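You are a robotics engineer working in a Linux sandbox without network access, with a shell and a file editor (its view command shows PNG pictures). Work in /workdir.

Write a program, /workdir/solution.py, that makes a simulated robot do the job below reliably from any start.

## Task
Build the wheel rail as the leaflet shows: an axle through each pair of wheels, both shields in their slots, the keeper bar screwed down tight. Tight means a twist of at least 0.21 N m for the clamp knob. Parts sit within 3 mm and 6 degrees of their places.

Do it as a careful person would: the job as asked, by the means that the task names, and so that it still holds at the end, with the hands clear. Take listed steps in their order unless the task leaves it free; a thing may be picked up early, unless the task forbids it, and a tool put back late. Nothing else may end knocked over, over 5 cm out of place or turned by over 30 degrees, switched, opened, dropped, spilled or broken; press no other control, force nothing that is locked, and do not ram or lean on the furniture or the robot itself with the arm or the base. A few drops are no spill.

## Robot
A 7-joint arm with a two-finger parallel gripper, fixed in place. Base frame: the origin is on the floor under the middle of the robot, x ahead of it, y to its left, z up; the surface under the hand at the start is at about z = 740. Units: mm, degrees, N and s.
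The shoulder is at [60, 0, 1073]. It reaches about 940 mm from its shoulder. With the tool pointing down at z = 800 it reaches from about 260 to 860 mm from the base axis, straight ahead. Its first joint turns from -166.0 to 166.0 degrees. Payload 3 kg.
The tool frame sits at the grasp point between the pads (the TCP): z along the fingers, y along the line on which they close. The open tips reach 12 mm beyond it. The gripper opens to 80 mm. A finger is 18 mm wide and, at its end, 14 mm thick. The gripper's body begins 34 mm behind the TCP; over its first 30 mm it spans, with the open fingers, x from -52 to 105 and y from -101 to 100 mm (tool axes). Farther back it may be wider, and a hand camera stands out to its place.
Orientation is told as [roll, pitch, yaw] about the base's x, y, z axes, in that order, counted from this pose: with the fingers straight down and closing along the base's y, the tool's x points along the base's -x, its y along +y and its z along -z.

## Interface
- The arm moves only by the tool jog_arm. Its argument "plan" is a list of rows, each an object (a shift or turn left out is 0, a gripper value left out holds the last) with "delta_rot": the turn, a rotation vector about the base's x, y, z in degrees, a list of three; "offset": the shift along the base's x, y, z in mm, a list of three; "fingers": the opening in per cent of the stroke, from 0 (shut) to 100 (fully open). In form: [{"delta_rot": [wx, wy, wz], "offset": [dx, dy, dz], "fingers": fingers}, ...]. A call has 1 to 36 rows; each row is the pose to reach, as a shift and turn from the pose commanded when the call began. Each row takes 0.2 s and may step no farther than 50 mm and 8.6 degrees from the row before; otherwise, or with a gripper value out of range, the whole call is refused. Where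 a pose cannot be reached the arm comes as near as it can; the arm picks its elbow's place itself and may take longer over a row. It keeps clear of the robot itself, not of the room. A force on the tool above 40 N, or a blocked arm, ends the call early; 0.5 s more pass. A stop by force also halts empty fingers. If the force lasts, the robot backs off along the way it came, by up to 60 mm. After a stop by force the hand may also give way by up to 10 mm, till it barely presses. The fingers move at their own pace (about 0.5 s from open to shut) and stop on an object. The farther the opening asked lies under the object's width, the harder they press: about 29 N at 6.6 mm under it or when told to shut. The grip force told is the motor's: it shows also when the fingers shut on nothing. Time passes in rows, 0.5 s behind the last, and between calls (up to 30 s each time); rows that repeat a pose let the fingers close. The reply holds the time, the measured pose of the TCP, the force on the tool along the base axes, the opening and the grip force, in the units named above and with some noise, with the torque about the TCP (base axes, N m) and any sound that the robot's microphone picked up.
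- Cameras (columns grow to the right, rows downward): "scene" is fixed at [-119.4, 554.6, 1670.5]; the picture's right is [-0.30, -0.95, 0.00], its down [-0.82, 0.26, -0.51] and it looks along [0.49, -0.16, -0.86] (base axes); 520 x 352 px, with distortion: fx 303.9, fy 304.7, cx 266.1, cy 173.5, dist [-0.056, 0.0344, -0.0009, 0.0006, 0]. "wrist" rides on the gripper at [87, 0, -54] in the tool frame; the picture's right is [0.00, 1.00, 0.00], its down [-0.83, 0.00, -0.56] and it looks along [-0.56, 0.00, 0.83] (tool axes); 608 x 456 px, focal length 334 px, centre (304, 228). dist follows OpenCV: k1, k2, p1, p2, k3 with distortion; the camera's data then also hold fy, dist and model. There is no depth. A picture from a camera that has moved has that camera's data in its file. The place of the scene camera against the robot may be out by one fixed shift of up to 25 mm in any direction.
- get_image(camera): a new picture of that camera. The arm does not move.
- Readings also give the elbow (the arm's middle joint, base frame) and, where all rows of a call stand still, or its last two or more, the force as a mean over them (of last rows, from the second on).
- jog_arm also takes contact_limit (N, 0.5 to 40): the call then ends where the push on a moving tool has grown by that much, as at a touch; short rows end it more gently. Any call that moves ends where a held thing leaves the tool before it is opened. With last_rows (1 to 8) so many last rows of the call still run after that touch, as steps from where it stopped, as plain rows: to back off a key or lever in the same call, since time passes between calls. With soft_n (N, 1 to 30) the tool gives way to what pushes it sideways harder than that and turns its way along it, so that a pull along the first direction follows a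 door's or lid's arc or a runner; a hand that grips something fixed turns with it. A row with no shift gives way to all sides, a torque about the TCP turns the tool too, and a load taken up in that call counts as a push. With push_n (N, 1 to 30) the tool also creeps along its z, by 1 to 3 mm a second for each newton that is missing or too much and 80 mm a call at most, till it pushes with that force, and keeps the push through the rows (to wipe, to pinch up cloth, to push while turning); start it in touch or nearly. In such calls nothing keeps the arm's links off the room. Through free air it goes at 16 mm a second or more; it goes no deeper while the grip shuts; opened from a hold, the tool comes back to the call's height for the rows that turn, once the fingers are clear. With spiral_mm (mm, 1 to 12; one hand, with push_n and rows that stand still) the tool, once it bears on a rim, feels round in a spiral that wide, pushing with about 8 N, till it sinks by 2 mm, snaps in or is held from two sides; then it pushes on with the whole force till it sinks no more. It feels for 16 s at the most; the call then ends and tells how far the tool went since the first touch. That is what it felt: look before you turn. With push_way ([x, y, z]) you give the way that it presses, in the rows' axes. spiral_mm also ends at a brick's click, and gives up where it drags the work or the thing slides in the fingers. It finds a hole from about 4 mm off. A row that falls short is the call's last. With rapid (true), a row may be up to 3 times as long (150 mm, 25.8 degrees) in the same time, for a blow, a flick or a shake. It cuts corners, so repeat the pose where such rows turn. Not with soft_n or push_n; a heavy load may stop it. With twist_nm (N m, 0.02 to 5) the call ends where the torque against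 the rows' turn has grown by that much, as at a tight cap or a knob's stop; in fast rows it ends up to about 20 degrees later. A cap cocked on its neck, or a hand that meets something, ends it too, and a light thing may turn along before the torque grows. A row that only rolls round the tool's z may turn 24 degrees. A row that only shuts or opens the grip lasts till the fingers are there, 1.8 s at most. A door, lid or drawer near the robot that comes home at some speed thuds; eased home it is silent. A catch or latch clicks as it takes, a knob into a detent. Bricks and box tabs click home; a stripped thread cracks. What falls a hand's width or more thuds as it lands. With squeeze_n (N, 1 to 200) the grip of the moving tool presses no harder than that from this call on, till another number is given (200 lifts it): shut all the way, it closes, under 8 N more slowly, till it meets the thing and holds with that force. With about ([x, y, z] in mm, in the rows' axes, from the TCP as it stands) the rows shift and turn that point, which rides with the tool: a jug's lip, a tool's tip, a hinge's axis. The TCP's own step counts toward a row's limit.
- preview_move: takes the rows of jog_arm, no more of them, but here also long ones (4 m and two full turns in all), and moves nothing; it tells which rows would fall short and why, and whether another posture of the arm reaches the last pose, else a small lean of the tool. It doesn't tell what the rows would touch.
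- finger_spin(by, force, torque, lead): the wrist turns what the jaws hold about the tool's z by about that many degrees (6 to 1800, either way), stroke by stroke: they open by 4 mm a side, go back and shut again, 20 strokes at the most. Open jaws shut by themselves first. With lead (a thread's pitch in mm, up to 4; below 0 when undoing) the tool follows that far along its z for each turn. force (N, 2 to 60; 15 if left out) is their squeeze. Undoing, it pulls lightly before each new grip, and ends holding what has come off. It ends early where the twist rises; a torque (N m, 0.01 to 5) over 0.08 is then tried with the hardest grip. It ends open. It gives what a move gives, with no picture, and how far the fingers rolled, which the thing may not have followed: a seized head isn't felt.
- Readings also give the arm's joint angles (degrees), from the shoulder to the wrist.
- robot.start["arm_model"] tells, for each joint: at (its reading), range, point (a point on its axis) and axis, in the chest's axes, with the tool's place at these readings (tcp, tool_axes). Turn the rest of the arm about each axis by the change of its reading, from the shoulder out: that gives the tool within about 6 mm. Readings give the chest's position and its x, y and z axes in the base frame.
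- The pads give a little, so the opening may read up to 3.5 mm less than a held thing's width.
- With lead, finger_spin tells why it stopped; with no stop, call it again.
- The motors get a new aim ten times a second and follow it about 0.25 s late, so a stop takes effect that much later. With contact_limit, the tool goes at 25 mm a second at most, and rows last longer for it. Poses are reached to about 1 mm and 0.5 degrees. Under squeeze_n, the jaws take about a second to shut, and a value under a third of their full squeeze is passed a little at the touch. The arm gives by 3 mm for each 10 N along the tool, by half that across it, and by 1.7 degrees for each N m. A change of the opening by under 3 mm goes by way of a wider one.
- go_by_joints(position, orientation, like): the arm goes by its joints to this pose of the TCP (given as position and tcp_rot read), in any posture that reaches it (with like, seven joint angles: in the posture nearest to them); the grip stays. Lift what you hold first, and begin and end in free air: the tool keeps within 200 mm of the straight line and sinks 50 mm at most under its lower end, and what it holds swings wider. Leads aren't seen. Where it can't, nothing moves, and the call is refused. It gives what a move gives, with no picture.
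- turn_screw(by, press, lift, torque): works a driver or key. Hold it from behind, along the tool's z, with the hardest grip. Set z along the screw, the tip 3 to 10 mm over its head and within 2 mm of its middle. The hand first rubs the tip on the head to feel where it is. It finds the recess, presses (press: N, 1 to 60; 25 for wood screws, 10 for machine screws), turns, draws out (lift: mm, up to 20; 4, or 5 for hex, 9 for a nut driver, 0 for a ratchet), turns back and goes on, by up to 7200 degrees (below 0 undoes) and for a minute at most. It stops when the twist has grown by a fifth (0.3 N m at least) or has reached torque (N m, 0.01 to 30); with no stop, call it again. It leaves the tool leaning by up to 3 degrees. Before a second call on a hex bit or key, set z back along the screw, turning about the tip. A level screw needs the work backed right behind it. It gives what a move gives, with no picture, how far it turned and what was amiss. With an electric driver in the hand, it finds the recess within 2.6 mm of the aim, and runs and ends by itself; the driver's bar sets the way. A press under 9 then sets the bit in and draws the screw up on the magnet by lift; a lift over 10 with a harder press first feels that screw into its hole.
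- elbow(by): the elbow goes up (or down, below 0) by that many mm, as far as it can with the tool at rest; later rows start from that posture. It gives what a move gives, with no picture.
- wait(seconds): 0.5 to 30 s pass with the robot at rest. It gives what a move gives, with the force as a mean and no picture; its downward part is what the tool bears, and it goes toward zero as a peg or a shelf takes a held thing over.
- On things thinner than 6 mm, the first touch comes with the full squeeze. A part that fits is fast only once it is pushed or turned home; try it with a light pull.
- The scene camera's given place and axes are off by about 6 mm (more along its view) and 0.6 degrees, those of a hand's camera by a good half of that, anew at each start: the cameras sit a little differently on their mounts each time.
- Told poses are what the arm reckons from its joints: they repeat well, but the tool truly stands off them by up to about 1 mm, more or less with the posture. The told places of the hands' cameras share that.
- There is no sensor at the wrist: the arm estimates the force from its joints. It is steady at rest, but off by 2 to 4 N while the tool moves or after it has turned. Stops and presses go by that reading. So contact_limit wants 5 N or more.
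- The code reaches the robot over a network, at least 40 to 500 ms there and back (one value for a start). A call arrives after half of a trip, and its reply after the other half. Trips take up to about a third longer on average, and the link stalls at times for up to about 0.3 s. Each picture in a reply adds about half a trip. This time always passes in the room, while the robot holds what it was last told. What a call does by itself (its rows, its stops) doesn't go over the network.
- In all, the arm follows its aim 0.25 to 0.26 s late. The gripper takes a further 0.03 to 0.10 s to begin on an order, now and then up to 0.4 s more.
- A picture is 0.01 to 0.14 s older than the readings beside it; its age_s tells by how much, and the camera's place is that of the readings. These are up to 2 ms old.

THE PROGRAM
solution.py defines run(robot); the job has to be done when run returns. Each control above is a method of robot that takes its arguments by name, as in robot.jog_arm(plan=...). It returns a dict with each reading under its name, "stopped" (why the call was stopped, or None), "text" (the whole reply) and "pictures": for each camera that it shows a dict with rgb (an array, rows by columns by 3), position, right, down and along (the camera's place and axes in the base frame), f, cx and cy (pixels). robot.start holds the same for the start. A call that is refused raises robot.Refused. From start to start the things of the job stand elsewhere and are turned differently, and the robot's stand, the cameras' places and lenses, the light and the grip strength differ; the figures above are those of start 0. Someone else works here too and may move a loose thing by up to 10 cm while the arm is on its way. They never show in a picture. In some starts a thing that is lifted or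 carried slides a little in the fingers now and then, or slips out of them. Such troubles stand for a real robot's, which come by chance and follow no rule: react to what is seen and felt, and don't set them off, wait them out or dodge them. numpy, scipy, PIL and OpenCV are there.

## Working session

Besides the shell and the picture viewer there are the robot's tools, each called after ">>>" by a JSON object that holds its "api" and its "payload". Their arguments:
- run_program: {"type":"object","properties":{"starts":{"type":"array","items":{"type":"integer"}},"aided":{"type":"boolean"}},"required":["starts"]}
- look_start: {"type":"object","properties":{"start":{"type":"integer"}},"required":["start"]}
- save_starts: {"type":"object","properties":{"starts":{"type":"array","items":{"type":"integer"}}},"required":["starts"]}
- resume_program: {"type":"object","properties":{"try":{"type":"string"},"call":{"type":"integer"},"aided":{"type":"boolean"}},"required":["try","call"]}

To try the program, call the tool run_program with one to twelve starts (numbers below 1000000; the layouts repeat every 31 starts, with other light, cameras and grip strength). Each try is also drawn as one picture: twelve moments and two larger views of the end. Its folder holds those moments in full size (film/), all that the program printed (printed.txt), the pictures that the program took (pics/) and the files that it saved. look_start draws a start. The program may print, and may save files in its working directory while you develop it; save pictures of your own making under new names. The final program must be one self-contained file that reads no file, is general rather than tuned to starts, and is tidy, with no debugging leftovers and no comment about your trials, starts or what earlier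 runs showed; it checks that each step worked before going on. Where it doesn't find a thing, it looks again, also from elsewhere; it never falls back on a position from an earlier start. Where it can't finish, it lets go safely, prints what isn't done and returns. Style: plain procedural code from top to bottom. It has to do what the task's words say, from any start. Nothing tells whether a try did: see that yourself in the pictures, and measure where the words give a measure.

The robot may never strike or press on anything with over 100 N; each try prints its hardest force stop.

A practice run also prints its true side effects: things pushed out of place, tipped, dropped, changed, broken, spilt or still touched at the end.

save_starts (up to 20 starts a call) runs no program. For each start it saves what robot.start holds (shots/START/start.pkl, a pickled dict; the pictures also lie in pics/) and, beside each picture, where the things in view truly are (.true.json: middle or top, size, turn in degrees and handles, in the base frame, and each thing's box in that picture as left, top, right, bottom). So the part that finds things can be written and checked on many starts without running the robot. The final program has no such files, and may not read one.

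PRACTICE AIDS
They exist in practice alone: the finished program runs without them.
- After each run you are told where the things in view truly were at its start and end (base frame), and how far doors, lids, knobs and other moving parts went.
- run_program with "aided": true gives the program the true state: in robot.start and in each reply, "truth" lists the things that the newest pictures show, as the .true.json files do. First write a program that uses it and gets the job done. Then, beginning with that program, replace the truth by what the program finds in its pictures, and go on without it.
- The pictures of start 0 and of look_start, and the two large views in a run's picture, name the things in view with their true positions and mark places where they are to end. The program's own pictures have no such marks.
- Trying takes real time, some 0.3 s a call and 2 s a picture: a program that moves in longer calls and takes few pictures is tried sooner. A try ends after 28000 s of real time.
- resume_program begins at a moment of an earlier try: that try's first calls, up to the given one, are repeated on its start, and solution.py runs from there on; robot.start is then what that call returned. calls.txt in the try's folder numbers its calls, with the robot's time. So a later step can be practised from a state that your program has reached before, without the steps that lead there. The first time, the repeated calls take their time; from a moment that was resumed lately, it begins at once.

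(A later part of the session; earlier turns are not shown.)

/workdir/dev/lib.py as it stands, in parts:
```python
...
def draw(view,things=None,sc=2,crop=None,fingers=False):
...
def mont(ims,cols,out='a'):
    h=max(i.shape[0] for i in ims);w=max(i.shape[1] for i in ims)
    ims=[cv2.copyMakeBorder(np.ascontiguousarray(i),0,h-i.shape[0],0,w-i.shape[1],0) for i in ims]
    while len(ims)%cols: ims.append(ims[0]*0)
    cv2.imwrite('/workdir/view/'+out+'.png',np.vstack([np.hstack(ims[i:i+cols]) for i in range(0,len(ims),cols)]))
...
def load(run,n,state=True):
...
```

```bash
cd /workdir && cat src/b_vision.py
```

```text
# ---------------------------------------------------------------- what is known

STATE = {}
THINGS = []
TOOL = {'id': -1, 'kind': 'tool', 'pose': np.eye(4), 'on': None}


def add_thing(kind, place, on=None):
    """Notes a thing; with `on`, its pose counts from that thing and rides with it."""
    THINGS.append({'id': len(THINGS), 'kind': kind, 'pose': place, 'on': on, 'lost': False})
    return THINGS[-1]


def where(thing):
    return where(thing['on']) @ thing['pose'] if thing['on'] else thing['pose']


def set_place(thing, place, on):
    thing['on'], thing['pose'] = on, inv(where(on)) @ place if on else place


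def things(*kinds):
    return [thing for thing in THINGS if thing['kind'] in kinds]


def the(kind):
    return things(kind)[0]


def bodies(among=THINGS, without=()):
    return [(SHAPES[t['kind']], where(t)) for t in among if t not in without and not t['lost']]


def finger_bodies(tool, opening):
    return [(SHAPES['finger'], tool @ pose(yaw=yaw) @ pose(y=opening / 2)) for yaw in (0, 180)]


# ---------------------------------------------------------------- pictures

WOOD_CHROMA = np.array([0.18, -0.22])
EDGE_MIN = 3.5


def make_view(picture, tool, opening):
    rgb = picture['rgb'].astype(np.float32)
    return {'rgb': rgb, 'tones': 16 * np.sqrt(cv2.GaussianBlur(rgb, (0, 0), 0.6) + 10), 'tool': tool,
            'fingers': finger_bodies(tool, opening), 'f': picture['f'],
            'centre': np.array([picture['cx'], picture['cy']]) - 0.5}


def camera(view):
    return view['tool'] @ STATE['mount']


def project(view, points):
    """Pixels of the points, and which of them lie in the picture."""
    local = apply(inv(camera(view)), points)
    pixels = view['centre'] + view['f'] * local[:, :2] / np.maximum(local[:, 2:], 1)
    size = view['rgb'].shape[1::-1]
    return pixels, (local[:, 2] > 10) & (pixels > 3).all(axis=1) & (pixels < np.subtract(size, 4)).all(axis=1)


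def hidden(points, eye, obstacles, grown=-0.1):
    """Which points have an obstacle, grown by so much, between them and the eye."""
    out = np.zeros(len(points), bool)
    for shape, place in obstacles:
        to_local = inv(place)
        start, end = apply(to_local, points), apply(to_local, eye)
        ray = end - start + 1e-9
        a, b = (shape['low'] - grown - start) / ray, (shape['high'] + grown - start) / ray
        near = ~out & (np.minimum(a, b).max(axis=1).clip(0) < np.maximum(a, b).min(axis=1))
        if near.any():
            normals, offsets = shape['planes'][:, :3], shape['planes'][:, 3] - grown
            at_start, at_end = start[near] @ normals.T + offsets, normals @ end + offsets
            crossing = at_start / (at_start - at_end + 1e-9)
            enter = np.where(at_start > 0, np.where(at_end > 0, 2, crossing), 0)
            leave = np.where((at_start <= 0) & (at_end > 0), crossing, 1)
            out[near] = (np.maximum.reduceat(enter, shape['firsts'], axis=1)
                         < np.minimum.reduceat(leave, shape['firsts'], axis=1)).any(axis=1)
    return out


def in_sight(view, points, obstacles):
    seen = project(view, points)[1]
    eye = camera(view)[:3, 3]
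    seen[seen] = ~hidden(points[seen], eye, view['fingers'], 0.6)
    seen[seen] = ~hidden(points[seen], eye, obstacles)
    return seen


def chroma(view):
    """Log red and log blue against green, and log green."""
    logs = np.log(cv2.GaussianBlur(view['rgb'], (0, 0), 0.7) + 8)
    return np.dstack([logs[..., 0] - logs[..., 1], logs[..., 2] - logs[..., 1], logs[..., 1]])


def balance_colours(views):
    """Takes the bench's wood, the commonest warm colour, as the reference for all colours."""
    pixels = np.vstack([chroma(view)[::4, ::4].reshape(-1, 3) for view in views])
    wood = np.median(pixels[pixels[:, 0] - pixels[:, 1] > 0.3], axis=0)
    for _ in range(3):
        wood = np.median(pixels[norm(pixels[:, :2] - wood[:2], axis=1) < 0.12], axis=0)
    STATE['cast'] = wood - np.r_[WOOD_CHROMA, 0]


def colours(view):
    if 'colours' not in view:
        red, blue, light = (chroma(view) - STATE['cast']).transpose(2, 0, 1)
        grey = np.hypot(red + 0.01, blue - 0.025) < 0.1
        contrast = cv2.morphologyEx(light, cv2.MORPH_GRADIENT, np.ones((7, 7)))
        view['colours'] = {
            'wood': np.hypot(red - WOOD_CHROMA[0], blue - WOOD_CHROMA[1]) < 0.11,
            'grey': grey & (light > -0.8), 'black': (light < -0.7) & (np.hypot(red, blue) < 0.2),
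            'plain': grey & (contrast < 0.12), 'busy': grey & (contrast > 0.25),
            'yellow': (blue < -0.25) & (red < -0.25 * blue), 'green': (red < -0.065) & (blue < -0.3 * red),
            'orange': (red > 0.36) & (blue < -0.4 * red), 'red': (red > 0.3) & (blue > -0.3 * red)}
    return view['colours']


def coloured(view, colour, points):
    column, row = project(view, points)[0].round().astype(int).T
    return colours(view)[colour][row, column]


def colour_share(thing, views):
    """The share of a part's marks in sight that show its colour."""
    hits = []
    for view, (colour, marks) in product(views, SHAPES[thing['kind']]['marks']):
        points = apply(where(thing), marks)
        hits += list(coloured(view, colour, points[in_sight(view, points, bodies())]))
    return np.mean(hits) if len(hits) > 2 else 0.0


# ---------------------------------------------------------------- finding things roughly

CELL = 4
CELL_XS, CELL_YS = np.arange(-400, 1100, CELL), np.arange(-1000, 1050, CELL)


def uncovered(view, covers):
    """1 in the pixels that neither the fingers nor the covers take up, else 0."""
    free = np.ones(view['rgb'].shape[:2], np.float32)
    for shape, place in view['fingers'] + covers:
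        points = apply(place, shape['edges'][:, 0])
        pixels, inside = project(view, points[apply(inv(camera(view)), points)[:, 2] > 10])
        if inside.any():
            outline = cv2.convexHull(pixels.astype(np.int32))
            cv2.fillConvexPoly(free, outline, 0)
            cv2.polylines(free, [outline], True, 0, 7)
    return free


def plan_map(views, frees, colour, z):
    """Seen from above: how far the views agree that the colour lies at that height."""
    total, count = 0.03, 0.1
    cells = np.array([[0, CELL, CELL_XS[0]], [CELL, 0, CELL_YS[0]], [0, 0, z], [0, 0, 1]])
    for view, free in zip(views, frees):
        lens = np.array([[view['f'], 0, view['centre'][0]], [0, view['f'], view['centre'][1]], [0, 0, 1]])
        layers = cv2.warpPerspective(np.dstack([colours(view)[colour] * free, free]),
                                     lens @ inv(camera(view))[:3] @ cells, (len(CELL_YS), len(CELL_XS)),
                                     flags=cv2.INTER_LINEAR | cv2.WARP_INVERSE_MAP)
        total, count = total + layers[..., 0], count + layers[..., 1]
    return total / count


def likely_places(marks, views, covers, z, yaws, count=3):
    """The level poses at height z at which the views best show the marks, with their scores."""
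    margin = 300 // CELL
    rows, columns = len(CELL_XS), len(CELL_YS)
    frees = [uncovered(view, covers) for view in views]
    maps = {(colour, h): np.pad((plan_map(views, frees, colour, z + h) * 100).astype(np.int16), margin)
            for colour, points in marks for h in set(points[:, 2])}
    best, best_yaw = np.zeros((rows, columns), np.int16), np.zeros((rows, columns))
    for yaw in yaws:
        score = np.zeros_like(best)
        for colour, points in marks:
            cells = (apply(pose(yaw=yaw), points)[:, :2] / CELL).round().astype(int) + margin
            for (i, j), h in zip(cells, points[:, 2]):
                score += maps[colour, h][i:i + rows, j:j + columns]
        best_yaw[score > best] = yaw
        best = np.maximum(best, score)
    places = []
    for _ in range(count):
        i, j = np.unravel_index(best.argmax(), best.shape)
        score = best[i, j] / 100 / sum(len(points) for _, points in marks)
        places.append((score, pose(CELL_XS[i], CELL_YS[j], z, best_yaw[i, j])))
        cv2.circle(best, (int(j), int(i)), 24 // CELL, 0, -1)
    return places


# ---------------------------------------------------------------- measuring things by their edges

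def visible_edges(thing, view):
    """Points on the edges and outlines that the view shows, with their pixels and normals."""
    place, edges = where(thing), SHAPES[thing['kind']]['edges']
    to_eye = apply(inv(place), camera(view)[:3, 3]) - edges[:, 0]
    left, right = ((edges[:, side] * to_eye).sum(axis=1) > 0 for side in (2, 3))
    sharp = (edges[:, 2] * edges[:, 3]).sum(axis=1) < 0.7
    edges = edges[(left != right) | sharp & left]
    points = apply(place, edges[:, 0])
    pixels = project(view, points)[0]
    along = project(view, apply(place, edges[:, 0] + 0.1 * edges[:, 1]))[0] - pixels
    along /= norm(along, axis=1, keepdims=True) + 1e-12
    spacing = np.where(abs(along) > 0.7, 4, 2)
    keep = np.unique(np.c_[pixels // spacing, spacing], axis=0, return_index=True)[1]
    keep = keep[in_sight(view, points[keep], bodies())]
    return points[keep], pixels[keep], along[keep, ::-1] * [1, -1]


def edge_profiles(view, pixels, normals, reach):
    """The strength of edges across each pixel, in half pixels from -reach to reach."""
    steps = np.arange(-2 * reach - 1, 2 * reach + 2) / 2
    tones = 0
    for aside in (-1.5, 0, 1.5):
        at = (pixels + normals[:, ::-1] * [aside, -aside])[:, None] + normals[:, None] * steps[:, None]
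        tones = tones + cv2.remap(view['tones'], at.astype(np.float32), None, cv2.INTER_CUBIC,
                                  borderMode=cv2.BORDER_REPLICATE) / 3
    return norm(tones[:, 2:] - tones[:, :-2], axis=2)


def nearest_edges(profiles):
    """For each profile: the offset in pixels of its clearest edge, and whether there is one."""
    before, here, after = profiles[:, :-2], profiles[:, 1:-1], profiles[:, 2:]
    offsets = (np.arange(here.shape[1]) - here.shape[1] // 2) / 2
    peaks = (here >= before) & (here > after) & (here > EDGE_MIN)
    best = np.arange(len(here)), (peaks * np.sqrt(here) / (1 + (offsets / offsets[-1]) ** 2)).argmax(axis=1)
    curve = np.minimum(before[best] - 2 * here[best] + after[best], -1e-6)
    return offsets[best[1]] + 0.25 * (before[best] - after[best]) / curve * peaks[best], peaks[best]


def edge_evidence(thing, views, axes, reach):
    """Edge profiles, and how each edge shifts with the thing (6 columns) and with the camera (6 more)."""
    profiles, slopes = [np.zeros((0, 4 * reach + 1))], [np.zeros((0, 12))]
    for view in views:
        points, pixels, normals = visible_edges(thing, view)
        if len(points):
            eye = camera(view)
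            local = apply(inv(eye), points)
            pull = np.c_[normals, -(normals * local[:, :2]).sum(axis=1) / local[:, 2]] * view['f'] / local[:, 2:]
            world = pull @ eye[:3, :3].T
            lever = np.radians(np.cross(points - where(thing)[:3, 3], world))
            in_tool = -world @ view['tool'][:3, :3]
            tool_lever = np.radians(np.cross(apply(inv(view['tool']), points), in_tool))
            slopes.append(np.c_[world @ axes, lever @ axes, in_tool, tool_lever])
            profiles.append(edge_profiles(view, pixels, normals, reach))
    return np.vstack(profiles), np.vstack(slopes)


def best_guess(profiles, slopes, spread):
    """Tries many small changes of pose and returns the one that lays most edges on edges."""
    chance = np.random.default_rng(0)
    some = chance.permutation(len(slopes))[:400]
    strength, slopes = profiles[some] / (profiles[some] + 2 * EDGE_MIN), slopes[some]
    middle, best = strength.shape[1] // 2, np.zeros(len(spread))
    for scale in (1, 0.4, 0.15):
        width = 1 + 2 * int(0.25 * scale * np.median(norm(slopes * spread, axis=1)))
        blurred = cv2.blur(maximum_filter1d(strength, width, axis=1), (width, 1))
        tries = (best + chance.uniform(-scale, scale, (1500, len(spread))) * spread).clip(-spread, spread)
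        tries[0] = best
        columns = (2 * tries @ slopes.T + middle).round().astype(int).clip(0, 2 * middle)
        scores = blurred[np.arange(len(slopes)), columns].mean(axis=1)
        best = tries[(scores - 0.004 * ((tries / spread) ** 2).sum(axis=1)).argmax()]
    return best


def fit(thing, views, spread, axes=np.eye(3), mount_spread=(1e-4,) * 6):
    """Moves the thing, by about the spread at most (3 shifts, 3 turns), till its edges lie on those
    in the views, and with a mount spread the camera too. Returns the share of its edges found."""
    spread, total = np.r_[spread, mount_spread], np.zeros(12)
    share = 0.0
    for reach in (30, 4, 3, 2, 2):
        profiles, slopes = edge_evidence(thing, views, axes, reach)
        if len(slopes) < 12:
            return 0.0
        if reach > 4:
            change = best_guess(profiles, slopes, spread)
        else:
            offsets, found = nearest_edges(profiles)
            change, prior = np.zeros(12), (3 / spread) ** 2
            for _ in range(5):
                weighted = slopes.T * found / (1 + ((offsets - slopes @ change) * 4 / reach) ** 2)
                change = np.linalg.solve(weighted @ slopes + np.diag(prior), weighted @ offsets - prior * total)
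            share = np.mean(found & (abs(offsets - slopes @ change) < 0.8))
        total += change
        set_place(thing, moved(where(thing), axes @ change[:3], axes @ change[3:6]), thing['on'])
        STATE['mount'] = moved(np.eye(4), change[6:9], change[9:]) @ STATE['mount']
    return share


def level(shift, yaw, height=0.01, tilt=0.001):
    """The spread for a thing that stands on something level."""
    return shift, shift, height, tilt, tilt, yaw
```

```bash
cd /workdir && cat src/c_motion.py src/d_find.py
```

```text
# ---------------------------------------------------------------- where the hand can be

DOWN = np.diag([-1.0, 1.0, -1.0, 1.0])
SHOULDER = np.array([60.0, 0.0, 1073.0])
WRIST_RANGE = (-105, 195)
CARRY_Z = 882


class Trouble(Exception):
    """A step did not go as it should."""


def tool_pose(radius, bearing, z, roll, lean_x, lean_y):
    """The tool's pose from its place, roll and lean, counted round the shoulder."""
    upright = pose(radius, 0, z, roll) @ DOWN
    return pose(*SHOULDER[:2], yaw=bearing) @ moved(upright, 0, (lean_x, lean_y, 0))


def tool_numbers(tool):
    """The reverse of tool_pose."""
    bearing = heading(tool[:3, 3] - SHOULDER)
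    local = inv(pose(*SHOULDER[:2], yaw=bearing)) @ tool @ DOWN
    axis = np.cross(UP, local[:3, 2])
    lean = axis / (norm(axis) + 1e-12) * np.degrees(np.arctan2(norm(axis), local[2, 2]))
    middle = np.mean(WRIST_RANGE)
    roll = middle + wrap(heading(turn(-lean) @ local[:3, 0]) - middle)
    return np.array([local[0, 3], bearing, local[2, 3], roll, lean[0], lean[1]])


def distance_out(place):
    return norm((place[:3, 3] - SHOULDER)[:2])


def within_reach(tool):
    last_joint = tool[:3, 3] - 207 * tool[:3, 2] - SHOULDER
    along = last_joint @ tool[:3, 2]
    stretch = np.hypot(along, norm(last_joint - along * tool[:3, 2]) - 88)
    return stretch < 710 and norm(last_joint[:2]) > 230 and WRIST_RANGE[0] < tool_numbers(tool)[3] < WRIST_RANGE[1]


def held():
    return [thing for thing in THINGS if thing['on'] is TOOL]


def too_near(body, other, margin):
    for (shape, place), (other_shape, other_place) in ((body, other), (other, body)):
        points = apply(inv(other_place) @ place, shape['edges'][:, 0])
        points = points[((points > other_shape['low'] - margin) & (points < other_shape['high'] + margin)).all(axis=1)]
        if len(points) and depth_outside(other_shape, points).min() < margin:
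            return True
    return False


def bounds(body):
    shape, place = body
    corners = apply(place, grid(*zip(shape['low'], shape['high'])))
    return corners.min(axis=0), corners.max(axis=0)


def all_clear(movers, without, margin):
    """Whether the bodies keep the margin from all known things but those left out."""
    boxes = [bounds(mover) for mover in movers]
    for body in bodies(without=without):
        low, high = bounds(body)
        for mover, (mover_low, mover_high) in zip(movers, boxes):
            if (mover_low < high + margin).all() and (low < mover_high + margin).all():
                if too_near(mover, body, margin):
                    return False
    return True


def hand_fits(tool, opening, without=(), margin=0.3):
    hand = finger_bodies(tool, opening) + [(SHAPES['hand'], tool)]
    lowest = min(apply(place, shape['edges'][:, 0])[:, 2].min() for shape, place in hand)
    return within_reach(tool) and lowest > STATE['bench'] and all_clear(hand, held() + list(without), margin)


# ---------------------------------------------------------------- moving

def note(reply):
    roll, pitch, yaw = reply['tcp_rot']
    TOOL['pose'] = pose(*reply['position'], yaw, pitch, roll) @ DOWN
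    STATE['reply'], STATE['opening'] = reply, reply['opening']


def follow(path, openings=None, **options):
    """Runs through the poses, one a row. Returns False where a touch that was asked for ends it."""
    openings = openings or [None] * len(path)
    for first in range(0, len(path), 36):
        rows = []
        for goal, opening in zip(path[first:first + 36], openings[first:]):
            rows.append({'offset': (goal - STATE['aim'])[:3, 3].tolist(),
                         'delta_rot': turn_between(STATE['aim'], goal).tolist()})
            if opening is not None:
                rows[-1]['fingers'] = min(100.0, opening / 0.8)
        note(STATE['robot'].jog_arm(plan=rows, **options))
        stopped, reached = STATE['reply']['stopped'], TOOL['pose']
        miss, miss_turn = (reached - goal)[:3, 3], turn_between(goal, reached)
        trace(len(rows), options, miss, miss_turn)  #DEV
        astray = norm(miss) > 6 or norm(miss_turn) > 4
        STATE['aim'] = reached if stopped or astray else moved(goal, 0.3 * miss, 0.3 * miss_turn)
        for part in held():
            if abs(STATE['opening'] - part['width']) > part['width slack']:
                raise Trouble(f"the {part['kind']} has slipped in the fingers")
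        if stopped and 'contact_limit' in options:
            return False
        if stopped or astray:
            raise Trouble(f"a move fell short ({stopped or 'out of reach'})")
    return True


def line(start, goal, step):
    shift, rotation = (goal - start)[:3, 3], turn_between(start, goal)
    count = int(max(norm(shift) / step, norm(rotation) / 7.5)) + 1
    return [moved(start, shift * k / count, rotation * k / count) for k in range(1, count + 1)]


def move(goal, step=30):
    follow(line(STATE['aim'], goal, step) + [goal])


def feel(goal, force=7):
    """Goes slowly to the goal. Returns False where the tool meets something first."""
    return follow(line(STATE['aim'], goal, 4), contact_limit=force)


def set_fingers(opening, **options):
    follow([STATE['aim']] * 2, [opening] * 2, **options)


def raised(tool, z=CARRY_Z):
    return moved(tool, UP * max(0, z - tool[2, 3]))


def travel(goal, opening=None):
    """Goes up, round the shoulder and down to the goal, drawing in to pass what stands in the way."""
    start, end = raised(STATE['aim']), raised(goal)
    a, b = tool_numbers(start), tool_numbers(end)
    for drawn_in in (0, 60, 130, 220):
        count = 1
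        while True:
            way = [tool_pose(*(a + (b - a) * t - [drawn_in * np.sin(np.pi * t), 0, 0, 0, 0, 0]))
                   for t in np.linspace(0, 1, count + 1)]
            longest = max(max(norm((q - p)[:3, 3]) / 45, norm(turn_between(p, q)) / 8) for p, q in zip(way, way[1:]))
            if longest < 1 and count >= max(abs(b - a)[3] / 16, drawn_in / 20):
                break
            count = int(count * max(longest, 1)) + 1
        if all(hand_fits(step, 80, margin=10) for step in way[2:-2]):
            break
    path = line(STATE['aim'], start, 30) + way[1:] + line(end, goal, 30) + [goal]
    rising = len(line(STATE['aim'], start, 30))
    follow(path, [None] * rising + [opening] * (len(path) - rising))


def snap():
    picture = STATE['robot'].get_image(camera='wrist')['pictures']['wrist']
    tool = TOOL['pose'].copy()
    tool[:3, :3] = camera_axes(picture) @ STATE['told mount'][:3, :3].T
    keep(tool)  #DEV
    return make_view(picture, tool, STATE['opening'])


def camera_axes(picture):
    return Rotation.from_matrix(np.array([picture['right'], picture['down'], picture['along']]).T).as_matrix()


def look_down_on(thing, height=255):
    """A picture from straight above, with the thing's length across it."""
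    place = where(thing)
    bearing = heading(place[:3, 3] - SHOULDER)
    across = wrap(heading(place[:3, 0]) + 90 - bearing, 180) if thing['kind'] in ('frame', 'shield', 'keeper') else 0
    for pitch, back in ((26, 0), (15, 50), (0, 120), (-15, 200)):
        eye = pose(*place[:2, 3], STATE['bench'] + height, bearing) @ pose(x=-back, yaw=across, pitch=pitch) @ DOWN
        tool = eye @ pose(*-STATE['mount'][:3, 3])
        if hand_fits(tool, 80, margin=8):
            travel(tool, 80)
            return snap()
    raise Trouble(f"the {thing['kind']} is out of reach")


# ---------------------------------------------------------------- finding everything

SURVEYS = (((450, 0), (630, -42), (630, -14), (630, 14), (630, 42)),
           ((660, 60), (660, 28), (560, 0), (660, -28), (660, -60), (450, -40), (450, 40)))
YAW_SPANS = {'frame': 180, 'wheel tray': 180, 'axle board': 360, 'shield tray': 360, 'leaflet': 180,
             'keeper': 180, 'knob': 1}
RACKS = {'wheel': ('wheel tray', [pose(*slot) for slot in WHEEL_SLOTS]),
         'axle': ('axle board', [pose(*slot, yaw=90) for slot in AXLE_SLOTS]),
         'shield': ('shield tray', [pose(*slot) for slot in SHIELD_SLOTS])}


def begin(robot):
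    THINGS.clear()
    note(robot.start)
    wrist, scene = (robot.start['pictures'][name] for name in ('wrist', 'scene'))
    eye = pose(*wrist['position'])
    eye[:3, :3] = camera_axes(wrist)
    mount = inv(TOOL['pose']) @ eye
    spot = np.add(scene['position'], np.multiply(scene['along'], (BENCH_Z - scene['position'][2]) / scene['along'][2]))
    STATE.update({'robot': robot, 'aim': TOOL['pose'], 'told mount': mount, 'mount': mount,
                  'bench': BENCH_Z, 'bearing': heading(spot - SHOULDER)})


def survey(stops):
    views = []
    for radius, bearing in stops:
        travel(tool_pose(radius, STATE['bearing'] + bearing, 1100, 0, 0, 20), 80)
        views.append(snap())
    return views


def locate(thing, views):
    """Looks for a lost thing in the views and notes where it stands."""
    kind = thing['kind']
    alike = ('frame', 'wheel tray', 'axle board', 'shield tray') if kind == 'leaflet' else ('leaflet', kind)
    yaws = STATE['bearing'] - 180 + np.arange(0, YAW_SPANS[kind], 3)
    for score, place in likely_places(SHAPES[kind]['marks'], views, bodies(things(*alike)), STATE['bench'], yaws):
        if score > 0.55:
            set_place(thing, place, None)
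            thing['lost'] = False
            share = fit(thing, views, level(8, 30 if kind == 'knob' else 4))
            log('locate', kind, score, share, where(thing))  #DEV
            if share > 0.25:
                return
    thing['lost'] = True


def find_lost(views=()):
    """Finds all lost things, looking from more places where the first views don't show them."""
    views = list(views)
    for stops in SURVEYS[bool(views):] + ((),):
        for thing in THINGS:
            if thing['lost'] and views:
                locate(thing, views)
        if not any(thing['lost'] for thing in THINGS):
            break
        views += survey(stops)
    return views


def place_camera(views):
    """Measures the camera's place on the hand by the pads of the open fingers."""
    views = [dict(view, tool=np.eye(4), fingers=[]) for view in views]
    for spread in (9, 4, 1.5):
        pads = {'kind': 'open pads', 'pose': np.eye(4), 'on': None}
        share = fit(pads, views, (0.6 * spread, 0.6 * spread, spread, 0.001, 0.001, 0.1 * spread), STATE['mount'][:3, :3])
        STATE['mount'] = inv(pads['pose']) @ STATE['mount']
        log('pads', share, inv(STATE['told mount']) @ STATE['mount'])  #DEV


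def aim_camera():
    """Measures the frame from several sides, and with it how the camera is turned on the hand."""
    frame = the('frame')
    views = [look_down_on(frame, 275)]
    fit(frame, views, level(8, 2))
    for x, y, z, yaw, pitch in ((-70, -20, 135, 25, 0), (90, -30, 120, 90, -15), (60, 0, 135, 180, 0)):
        tool = where(frame) @ pose(x, y, z, yaw, pitch) @ DOWN
        if hand_fits(tool, 80, margin=5):
            travel(tool)
            views.append(snap())
    for scale in (1, 0.4):
        share = fit(frame, views, level(3 * scale, scale, 2 * scale, 0.03),
                    mount_spread=np.array([0.2, 0.2, 0.2, 1, 1, 1]) * scale)
        log('calibrate', share, where(frame), inv(STATE['told mount']) @ STATE['mount'])  #DEV
    if share < 0.45:
        raise Trouble('the frame does not show where it was seen')
    STATE['bench'] = where(frame)[2, 3]


def find_everything():
    views = survey(SURVEYS[0])
    balance_colours(views)
    place_camera(views)
    for kind in ('frame', 'wheel tray', 'axle board', 'shield tray', 'leaflet', 'keeper', 'knob', 'knob'):
        add_thing(kind, pose())['lost'] = True
    views = find_lost(views)
    aim_camera()
    for kind, (rack, slots) in RACKS.items():
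        for slot in slots:
            add_thing(kind, slot, the(rack))
    for thing in things('wheel tray', 'axle board', 'shield tray', 'leaflet'):
        share = fit(thing, views, level(8, 2))
        log(thing['kind'], share, where(thing))  #DEV
    for thing in things('keeper', 'knob'):
        share = fit(thing, views, level(8, 30 if thing['kind'] == 'knob' else 2, 9))
        log(thing['kind'], share, where(thing))  #DEV


def measure_frame(view):
    """Measures the frame anew, as it is loose."""
    frame = the('frame')
    before = where(frame)
    share = fit(frame, [view], level(5, 2))
    log('frame', share, inv(before) @ where(frame))  #DEV
    if share < 0.45:
        frame['lost'] = True
        raise Trouble('the frame is not where it was')
```

```bash
cd /workdir && cat src/e_work.py src/z_dev.py; cat dev/lib.py dev/ed.py dev/build.py
```

```text
# ---------------------------------------------------------------- taking and setting down

LEANS = (0, 10, -10, 18, -18, 25, -25, 32, -32)
# For each part: the width between the fingers, the tool's pose on it, and whether it can be built in
# with that grip. A part that can only be had with another grip is first set down within easy reach.
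GRIPS = {
    'wheel': [(20, pose(z=22), True)] + [(55.5, pose(yaw=90, pitch=lean) @ pose(z=3), False) for lean in LEANS],
    'axle': [(7.3, pose(pitch=lean), lean == 0) for lean in LEANS],
    'shield': [(3.5, pose(z=21), True)],
    'keeper': [(16, pose(z=34), True)],
    'knob': [(25, pose(z=17, pitch=lean) @ pose(z=5), True) for lean in LEANS],
}


def same_poses(kind, place):
    """The poses in which the part looks just the same."""
    spins = (0, 8, -8, 15, -15) if kind == 'wheel' else (0,)
    return [[place @ pose(yaw=yaw, pitch=spin) for yaw in range(0, 360, 60 if kind == 'knob' else 180)]
            for spin in spins]


def plan_grip(part):
    """The first grip that the arm reaches and the hand has room for."""
    for width, on_part, final in GRIPS[part['kind']]:
        for places in same_poses(part['kind'], where(part)):
            places.sort(key=lambda place: abs(tool_numbers(place @ on_part @ DOWN)[3] - 50))
            for place, room in product(places, (14, 7)):
                tool = place @ on_part @ DOWN
                if all(hand_fits(step, width + room, [part]) for step in [tool] + line(tool, raised(tool), 40)):
                    return {'tool': tool, 'place': place, 'width': width, 'opening': width + room, 'final': final}
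    raise Trouble(f"the hand cannot get at the {part['kind']}")


def measure_part(part, views, spread):
    before = where(part)  #DEV
    share = fit(part, views, spread, where(part)[:3, :3])
    colour = colour_share(part, views[-1:]) if SHAPES[part['kind']]['marks'] else 1
    log('part', part['kind'], share, colour, inv(before) @ where(part))  #DEV
    if share < 0.4 or colour < 0.5:
        part['lost'] = True
        raise Trouble(f"the {part['kind']} is not where it should be")


def take(part):
    """Measures the part and grips it. Returns whether the grip will do to build it in."""
    kind, views = part['kind'], []
    spread = {'knob': (5, 5, 8, 2, 2, 30), 'keeper': (4, 4, 6, 1, 1.5, 1.5)}.get(kind, level(4, 2, 0.3))
    if kind in ('shield', 'keeper', 'knob'):
        views.append(look_down_on(part))
        measure_part(part, views, level(8, spread[5], 6 * (kind == 'keeper') + 0.01))
    grip = plan_grip(part)
    travel(raised(grip['tool']), 80 if kind == 'axle' else grip['opening'])
    measure_part(part, views + [snap()], spread)
    grip = plan_grip(part)
    above = moved(grip['tool'], UP * (42 if grip['width'] > 50 else 22))
    if norm(turn_between(STATE['aim'], above)) > 7:
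        travel(raised(above))
    path = line(STATE['aim'], above, 30) + [above]
    follow(path, [grip['opening']] * len(path))
    if not feel(grip['tool'], 9) and TOOL['pose'][2, 3] > grip['tool'][2, 3] + 2:
        raise Trouble(f'the fingers met something on the way to the {kind}')
    off = apply(inv(TOOL['pose']), grip['tool'][:3, 3])
    set_fingers(0)
    log('gripped', kind, STATE['opening'], off, tool_numbers(grip['tool']))  #DEV
    if abs(STATE['opening'] - grip['width']) > 2:
        set_fingers(grip['opening'])
        raise Trouble(f'the fingers did not get the {kind}')
    part.update({'on': TOOL, 'pose': pose(off[0], 0, off[2]) @ inv(grip['tool']) @ grip['place'],
                 'width': STATE['opening'], 'width slack': 2})
    move(moved(STATE['aim'], UP * 20), 10)
    return grip['final']


def holding(part, place):
    """The tool's pose with which the held part is at that place."""
    return place @ inv(part['pose'])


def best_way_round(part, place, roll=50):
    """Of the equal poses at a place, the one that suits the wrist best; None if the hand fits at none."""
    places = [p for p in same_poses(part['kind'], place)[0]
              if hand_fits(moved(holding(part, p), UP * 3), part['width'] + 5)]
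    return min(places, key=lambda p: abs(tool_numbers(holding(part, p))[3] - roll), default=None)


def measure_held(part, view):
    """Measures how the part sits in the fingers."""
    spread = {'wheel': (6, 0.5, 6, 0.3, 0.001, 0.3), 'axle': (5, 0.5, 0.5, 0.001, 2, 0.3),
              'knob': (4, 0.5, 4, 0.3, 6, 0.5)}.get(part['kind'], (0.01, 0.5, 4, 0.1, 2, 0.2))
    before = part['pose']  #DEV
    share = fit(part, [view], spread, TOOL['pose'][:3, :3])
    log('held', part['kind'], share, (part['pose'] - before)[:3, 3], turn_between(before, part['pose']))  #DEV
    if share < 0.35:
        raise Trouble(f"the {part['kind']} sits askew in the fingers")


def let_go(part, on, room=5):
    set_place(part, where(part), on)
    set_fingers(part['width'] + room)


def height_over(goal):
    return (TOOL['pose'] - goal)[2, 3]


def lower_into(goal, entry, slack, stir=0.0):
    """Lowers the held part to the tool's goal, through an opening that it enters `entry` above that.
    Where it stops short, it circles under a light push, ever wider. Returns whether it got there."""
    move(moved(goal, UP * (entry + 3)))
    log('entry', inv(goal) @ TOOL['pose'])  #DEV
    for radius in (stir, 1.2, 2, 3):
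        if radius:
            top = min(height_over(goal), entry + 0.5)
            steps = np.linspace(0, 1, 19)
            follow([moved(goal, radius * min(1, 2 * t) * turn(UP * 1080 * t)[:, 0] + UP * (top - 0.5 - 2.5 * t))
                    for t in steps], contact_limit=12)
        feel(moved(goal, -UP))
        log('lowered', radius, height_over(goal))  #DEV
        if height_over(goal) < slack:
            return True
    return False


def set_down(part):
    """Puts the held part into the nearest free slot of its rack."""
    rack_kind, slots = RACKS[part['kind']]
    rack = the(rack_kind)
    others = [where(other)[:3, 3] for other in things(part['kind']) if other is not part and not other['lost']]
    for slot in sorted((where(rack) @ slot for slot in slots), key=distance_out):
        place = best_way_round(part, slot, tool_numbers(TOOL['pose'])[3])
        if place is not None and all(norm(other - slot[:3, 3]) > 30 for other in others):
            slot = inv(where(rack)) @ place
            travel(raised(holding(part, place)))
            view = snap()
            before = where(rack)  #DEV
            share = fit(rack, [view], level(3, 1))
            log('rack', share, inv(before) @ where(rack))  #DEV
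            lower_into(holding(part, where(rack) @ slot), {'wheel': 9, 'axle': 5, 'shield': 16}[part['kind']], 2)
            let_go(part, rack, 10)
            part['pose'] = slot
            return
    raise Trouble(f"there is no place to set the {part['kind']} down")


# ---------------------------------------------------------------- the steps

def bring_over(part, seat, roll=90):
    """Carries the part over its seat, measures it and the frame, and returns the tool's goal."""
    frame = the('frame')
    place = best_way_round(part, where(frame) @ seat, roll)
    if place is None:
        raise Trouble(f"the hand has no room to put the {part['kind']} in")
    seat = inv(where(frame)) @ place
    travel(raised(holding(part, place)))
    view = snap()
    measure_held(part, view)
    measure_frame(view)
    return holding(part, where(frame) @ seat)


def check_seated(part, seat, view, spread, limit=2.2):
    measure_frame(view)
    part['pose'] = seat
    measure_part(part, [view], spread)
    ends = grid(both(SHAPES[part['kind']]['high'][0]), 0, 0)
    if norm(apply(part['pose'], ends) - apply(seat, ends), axis=1).max() > limit:
        raise Trouble(f"the {part['kind']} is not in its seat")


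def put_wheel(wheel, seat):
    if not lower_into(bring_over(wheel, seat), 34, 2.5):
        raise Trouble('the wheel does not go into its cradle')
    let_go(wheel, the('frame'))
    move(raised(STATE['aim']))
    check_seated(wheel, seat, snap(), level(3, 2, 3))


def plan_axle(axle, seat):
    """Where the axle starts, in the frame's axes: from either side, its tail lifted if need be."""
    frame = where(the('frame'))
    for lift, side in product((0, 3, 5), SIDES):
        start = seat @ pose(x=34 * side, pitch=-lift * side) @ pose(x=46 * side)
        place = best_way_round(axle, frame @ start, 0)
        if place is not None and all_clear([(SHAPES['axle'], place)], things('frame', 'wheel', 'axle'), 1):
            return inv(frame) @ place, side, lift
    raise Trouble('there is no room beside the frame to push the axle in')


def put_axle(axle, seat):
    frame = the('frame')
    start, side, lift = plan_axle(axle, seat)
    goal = bring_over(axle, start, 0)
    home = where(frame) @ seat
    inward, aside = -side * home[:3, 0], home[:3, 1]
    upright = moved(goal, 0, aside * lift * side)

    def at(distance):
        """The level tool with its grip so far short of the frame's middle."""
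        return moved(upright, home[:3, 3] - inward * distance - apply(upright, axle_offset * [0, 1, 1]))

    def tool_distance():
        return (home - TOOL['pose'])[:3, 3] @ inward

    axle_offset = axle['pose'][:3, 3]
    move(moved(goal, UP * 13))
    feel(goal)
    for right, up in ((0, 0), (0, -1), (1, 0), (-1, 0), (0, 1), (0, -2)):
        nudge = aside * right + UP * up
        if lift:
            feel(moved(goal, inward * 12 + nudge), 12)
        feel(moved(at(50), nudge), 12)
        log('axle in', right, up, tool_distance())  #DEV
        if tool_distance() < 53:
            break
        move(moved(goal, nudge), 5)
    else:
        raise Trouble('the axle does not go into the first wheel')
    let_go(axle, frame, 8)
    tail = (home - where(axle))[:3, 3] @ inward + 46
    move(at(tail - 14))
    set_fingers(0)
    for right, up in ((0, 0), (0, 1), (1, 0), (-1, 0), (0, -1), (0, 2)):
        feel(moved(at(50), aside * right + UP * up), 12)
        log('axle on', right, up, tool_distance())  #DEV
        if tool_distance() < 53:
            break
        move(at(tool_distance() + 4), 5)
    set_fingers(axle['width'] + 8)
    move(at(tool_distance() + 28))
    set_fingers(0)
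    feel(moved(at(54.8), UP * 2), 15)
    log('axle home', tool_distance())  #DEV
    move(moved(STATE['aim'], -inward * 4))
    travel(raised(at(20)), 80)
    check_seated(axle, seat, snap(), (6, 0.5, 0.3, 0.001, 0.1, 0.3))


def put_shield(shield, seat):
    if not lower_into(moved(bring_over(shield, seat), UP * 7), 21.4, 3, stir=1.2):
        raise Trouble('the shield does not go into its slots')
    let_go(shield, the('frame'))
    check_seated(shield, seat, look_down_on(the('frame'), 275), (2, 2, 4, 0.5, 1, 0.5))


def put_keeper(keeper, seat):
    if not lower_into(bring_over(keeper, seat), 15.8, 3, stir=1.2):
        raise Trouble('the keeper does not go over the studs')
    let_go(keeper, the('frame'), 3.5)
    check_seated(keeper, seat, look_down_on(the('frame'), 275), (2, 2, 4, 0.5, 1, 0.5))


def put_knob(knob, seat):
    if not lower_into(bring_over(knob, seat @ pose(z=6.1, yaw=30), 120), 5.2, 2.5):
        raise Trouble('the knob does not go onto its stud')
    screw_down(knob, seat)


def screw_down(knob, seat):
    start = STATE['aim']
    follow([moved(start, 0, -UP * a) for a in np.arange(7.5, 61, 7.5)])
    let_go(knob, the('frame'), 8)


STEPS = ([('wheel', pose(x, y, 43.3), put_wheel) for x in STATIONS for y in (19.8, -19.8)]
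         + [('axle', pose(x, 0, 44.4, yaw=90), put_axle) for x in STATIONS]
         + [('shield', pose(0, y, 35), put_shield) for y in (50.55, -50.55)]
         + [('keeper', pose(z=28.7), put_keeper)]
         + [('knob', pose(x, 0, 33.2), put_knob) for x in both(STUD_X)])


def do_step(kind, seat, put):
    for attempt in range(3):
        try:
            find_lost()
            part = min((t for t in things(kind) if not t.get('done') and not t['lost']), key=lambda t: distance_out(where(t)))
            while not take(part):
                set_down(part)
            put(part, seat)
            part['done'] = True
            return
        except Trouble as trouble:
            log('TROUBLE', trouble, STATE['reply']['text'][:200])
            snap()  #DEV
            if held() or any(t['lost'] for t in things('wheel', 'axle', 'shield')):
                for t in held(): t['on'] = None
                move(raised(STATE['aim'], 950)); snap(); STATE['robot'].get_image(camera='scene')
                raise
            move(raised(STATE['aim']))
    raise Trouble('gave up')


def run(robot):
    begin(robot)
    try:
        find_everything()
        for kind, seat, put in STEPS:
            log('==== STEP', kind, seat)  #DEV
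            do_step(kind, seat, put)
        travel(raised(STATE['aim'], 950))
        print('DONE')
    except Trouble as trouble:
        print('FAILED', trouble)

import pickle as _pk, time as _tm
_N = [0]
def _f(a):
    if isinstance(a, np.ndarray):
        if a.shape == (4, 4): a = np.r_[a[:3, 3], Rotation.from_matrix(a[:3, :3]).as_euler('xyz', degrees=True)]
        return '[' + ' '.join('%.2f' % x if abs(x) < 10 else '%.1f' % x for x in a) + ']'
    return '%.2f' % a if isinstance(a, (float, np.floating)) else str(a)
def log(*a):
    s = '%.0f ' % STATE['reply']['clock'] + ' '.join(map(_f, a))
    open('log.txt', 'a').write(s + '\n')
    if a[0] == 'TROUBLE': print(s[:150].replace('\n', ' '))
def trace(n, options, miss, miss_turn):
    r = STATE['reply']
    extra = [l for l in r['text'].split('\n') if l.split(':')[0] not in ('clock','position','tcp_rot','ft_force','torque','opening','grip_force','joint angles','elbow','chest position','chest axes',"joints allow a turn about the tool's z of") and 'mean f' not in l]
    log('    .', n, options or '', TOOL['pose'][:3, 3], miss, miss_turn, r['ft_force'], r['torque'][2], r['opening'], r['grip_force'], [int(q) for q in r['joint angles']], extra or '')
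def keep(tool):
    _N[0] += 1
    log('  pic', _N[0])
    _pk.dump({'tool': tool, 'opening': STATE['opening'], 'state': {k: v for k, v in STATE.items() if k not in ('robot', 'reply', 'views')}, 'things': THINGS, 'TOOL': TOOL}, open('v%03d.pkl' % _N[0], 'wb'))
import pickle,time,glob,sys
t0=time.time()
for f in sorted(glob.glob('/workdir/src/[a-y]_*.py')): exec(compile(open(f).read(),f,'exec'))
np.set_printoptions(precision=2,suppress=True,linewidth=170)
def old(path,corr=True):
    d=pickle.load(open(path,'rb'));p=d['pic']
    N=np.eye(4);a=np.radians(34.2);N[:3,:3]=np.array([[0,1,0],[-np.cos(a),0,-np.sin(a)],[-np.sin(a),0,np.cos(a)]]).T;N[:3,3]=86.6,0,-53.6
    T=np.eye(4);T[:3,:3]=Rotation.from_matrix(np.array([p['right'],p['down'],p['along']]).T).as_matrix()@N[:3,:3].T;T[:3,3]=d['p']
    STATE.setdefault('mount',N@moved(np.eye(4),[-1.66,2.92,-.46],[.34,.1,-.09]) if corr else N);STATE.setdefault('finger margin',1 if corr else 5)
    v=make_view(p,T,d['opening']);v['truth']=d['truth'];return v
def ps(m): return np.r_[m[:3,3],Rotation.from_matrix(m[:3,:3]).as_euler('xyz',degrees=True)]
def draw(view,things=None,sc=2,crop=None,fingers=False):
    im=cv2.resize((255*(view['rgb'][:,:,::-1]/255)**.75).astype('B'),None,fx=sc,fy=sc,interpolation=cv2.INTER_CUBIC)
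    px=[visible_edges(t,view)[1] for t in (THINGS if things is None else things)]
    if fingers:
        for s,p in view['fingers']:
            P=apply(p,s['edges'][:,0]);px.append(project(view,P[~hidden(P,camera(view)[:3,3],view['fingers'])])[0])
    for x,y in np.vstack(px+[np.zeros((0,2))]): cv2.circle(im,(int((x+.5)*sc),int((y+.5)*sc)),int(sc>=2),(255,0,255),-1)
    im=im[::-1,::-1]
    if crop: im=im[int(crop[1]*sc):int(crop[3]*sc),int(crop[0]*sc):int(crop[2]*sc)]
    return im
def mont(ims,cols,out='a'):
    h=max(i.shape[0] for i in ims);w=max(i.shape[1] for i in ims)
    ims=[cv2.copyMakeBorder(np.ascontiguousarray(i),0,h-i.shape[0],0,w-i.shape[1],0) for i in ims]
    while len(ims)%cols: ims.append(ims[0]*0)
    cv2.imwrite('/workdir/view/'+out+'.png',np.vstack([np.hstack(ims[i:i+cols]) for i in range(0,len(ims),cols)]))
def tune(kind,build,par,pairs,steps=(1,.4,.15),spread=None,axes=None):
    """pairs: (thing, views). coordinate search on sizes"""
    def score(p,w):
        SHAPES[kind]=make_shape(build(**p),step=1.2);s=[]
        for t,vs in pairs:
            for u,_ in pairs: u['lost']=u.get('solo') and u is not t
            for v in vs:
                P,q,n=visible_edges(t,v)
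                if len(P): g=edge_profiles(v,q,n,3);k=np.exp(-.5*(np.arange(-6,7)/2/w)**2);s.append(np.sqrt(g+3)@k/k.sum())
        return np.concatenate(s).mean()
    for st,w in zip(steps,(1.2,.6,.3)):
        for rep in range(2):
            score(par,w)
            if spread:
                for t,vs in pairs:
                    for u,_ in pairs: u['lost']=u.get('solo') and u is not t
                    t['share']=fit(t,vs,spread)
            b=score(par,w)
            for k in par:
                for d in (st,-st):
                    n=0
                    while n<5 and (s:=score({**par,k:par[k]+d},w))>b: b=s;par[k]+=d;n+=1
                    if n: break
    score(par,w);print(kind,{k:round(v,2) for k,v in par.items()})
    for t,_ in pairs: print('  ',ps(t['pose']),round(t.get('share',0),2))
import json,os
def load(run,n,state=True):
    run=glob.glob(f'/workdir/runs/{run}')[0]
    d=pickle.load(open(f'{run}/v{n:03d}.pkl','rb'))
    fs=sorted(glob.glob(run+'/pics/*_wrist.png'));fs=[f for f in fs if not os.path.basename(f).startswith('000')]
    v=make_view({'rgb':cv2.imread(fs[n-1])[:,:,::-1],'f':333.8,'cx':304,'cy':228},d['tool'],d['opening'])
    if state:
        STATE.clear();STATE.update(d['state']);THINGS[:]=d['things'];TOOL['pose']=d['TOOL']['pose']
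        for t in THINGS:
            if t['on'] and t['on']['id']==-1: t['on']=TOOL
    return v
def log(*a): print(*[ps(x) if getattr(x,'shape',0)==(4,4) else round(x,2) if isinstance(x,float) else x for x in a])
def sub(f,*pairs):
    import glob
    f=glob.glob(f'/workdir/src/{f}_*.py')[0];s=open(f).read()
    for a,b in zip(pairs[::2],pairs[1::2]):
        if isinstance(a,tuple):
            i=s.index(a[0]);j=s.index(a[1],i+1) if a[1] else len(s);s=s[:i]+b+s[j:]
        else:
            assert s.count(a)==1,(s.count(a),a);s=s.replace(a,b)
    open(f,'w').write(s)
import glob,sys,re
final='final' in sys.argv
s=''.join(open(f).read() for f in sorted(glob.glob('/workdir/src/*.py')) if not(final and 'z_dev' in f))
if final: s=''.join(l for l in s.splitlines(True) if '#DEV' not in l)
for a in sys.argv[1:]:
    if a.endswith('.py'): s+=open(a).read()
open('/workdir/solution.py','w').write(s);compile(s,'s','exec');print(len(s.splitlines()))
```

```bash
cd /workdir && ls runs shots | head -80; cat > /tmp/t.py <<'E'
exec(open('dev/lib.py').read())
ims=[]
for s in (0,9,13,19):
    v=load(f'013_start{s}',2)
    im=draw(v,[],3,(150,110,460,270));ims.append(im)
mont(ims,2)
E
python /tmp/t.py
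```

```text
runs:
002_start1
004_start2
005_start2
006_start2
007_start2
008_start2
009_start2
010_start2
011_start2
012_start0
012_start12
012_start15
012_start20
012_start26
012_start4
012_start5
012_start9
013_start0
013_start13
013_start19
013_start9

shots:
0
1
10
11
12
13
14
15
16
17
18
19
2
20
21
22
23
24
25
26
27
28
29
3
30
4
5
6
7
8
9
```

View /workdir/view/a.png

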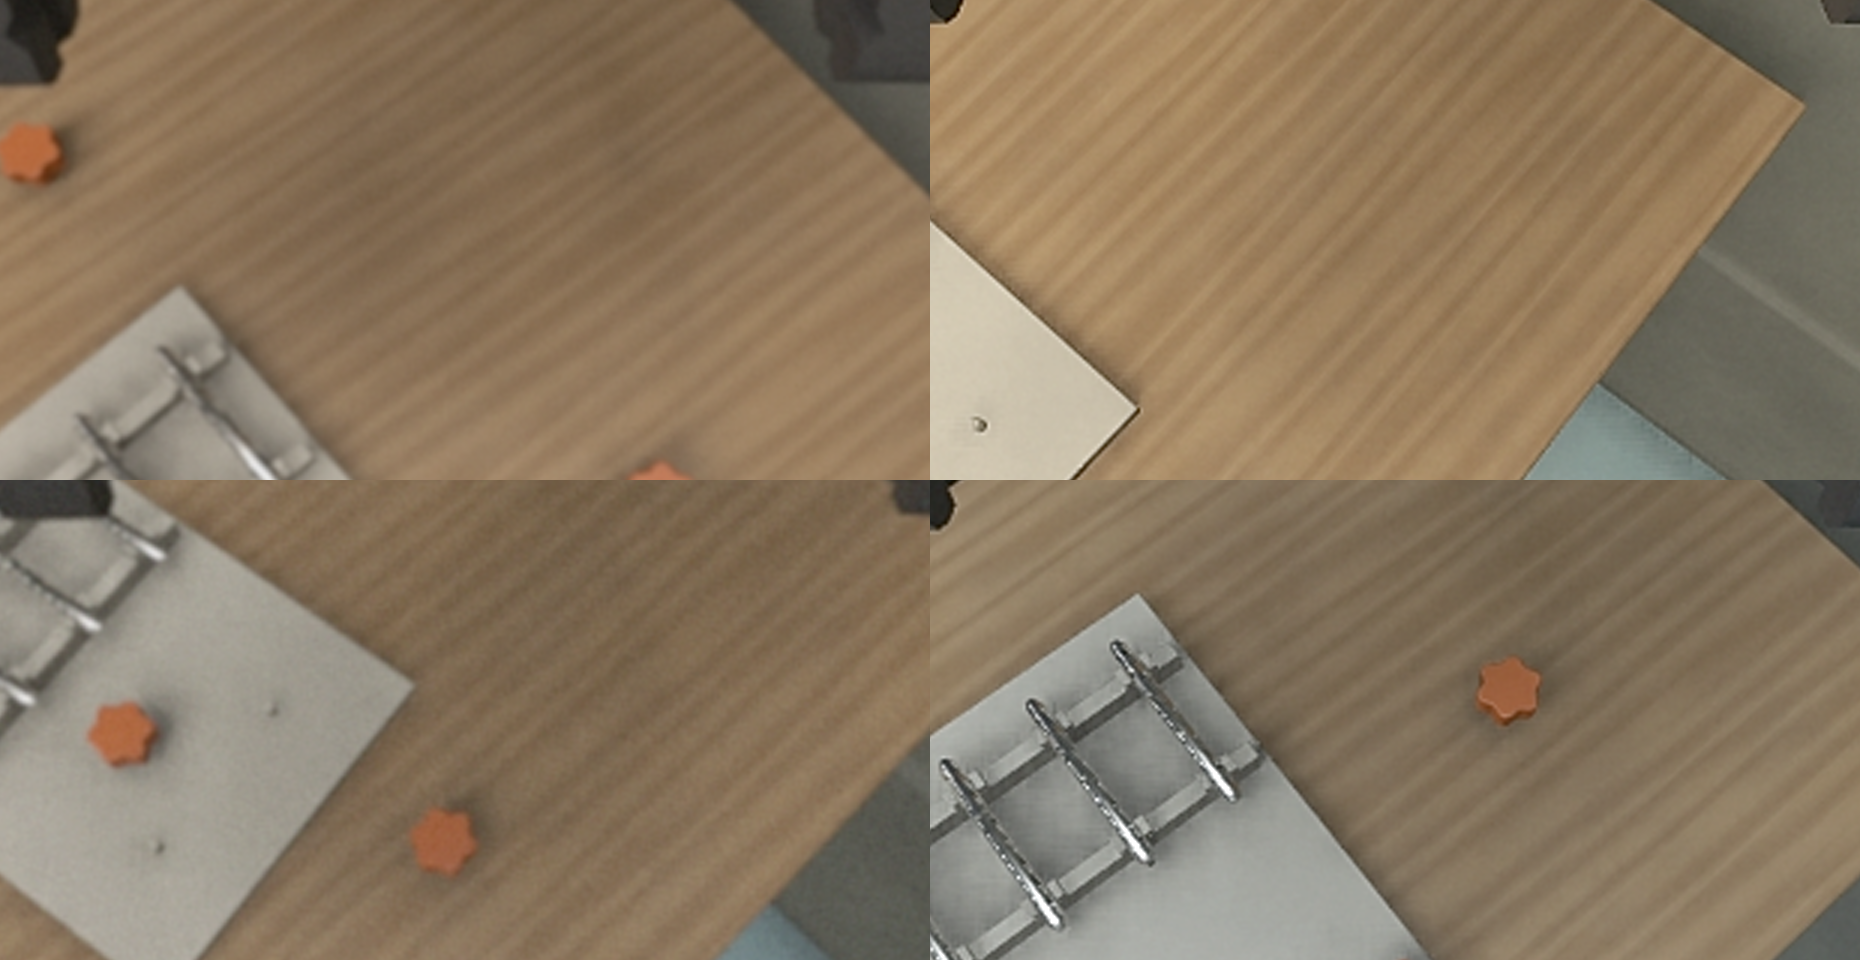

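```bash
cd /workdir && cat > /tmp/t.py <<'E'
exec(open('dev/lib.py').read())
ims=[]
for s in (0,9,13,19):
    vs=[load(f'013_start{s}',n) for n in range(1,6)]
    v=dict(vs[0]);v['rgb']=np.max([u['rgb'] for u in vs],axis=0)
    im=draw(v,[],1.5,(20,20,590,170));ims.append(im)
    v['rgb']=np.mean([u['rgb'] for u in vs],axis=0)
    im=draw(v,[],1.5,(20,20,590,170));ims.append(im)
mont(ims,2)
E
python /tmp/t.py
```

```text
(no output)
```

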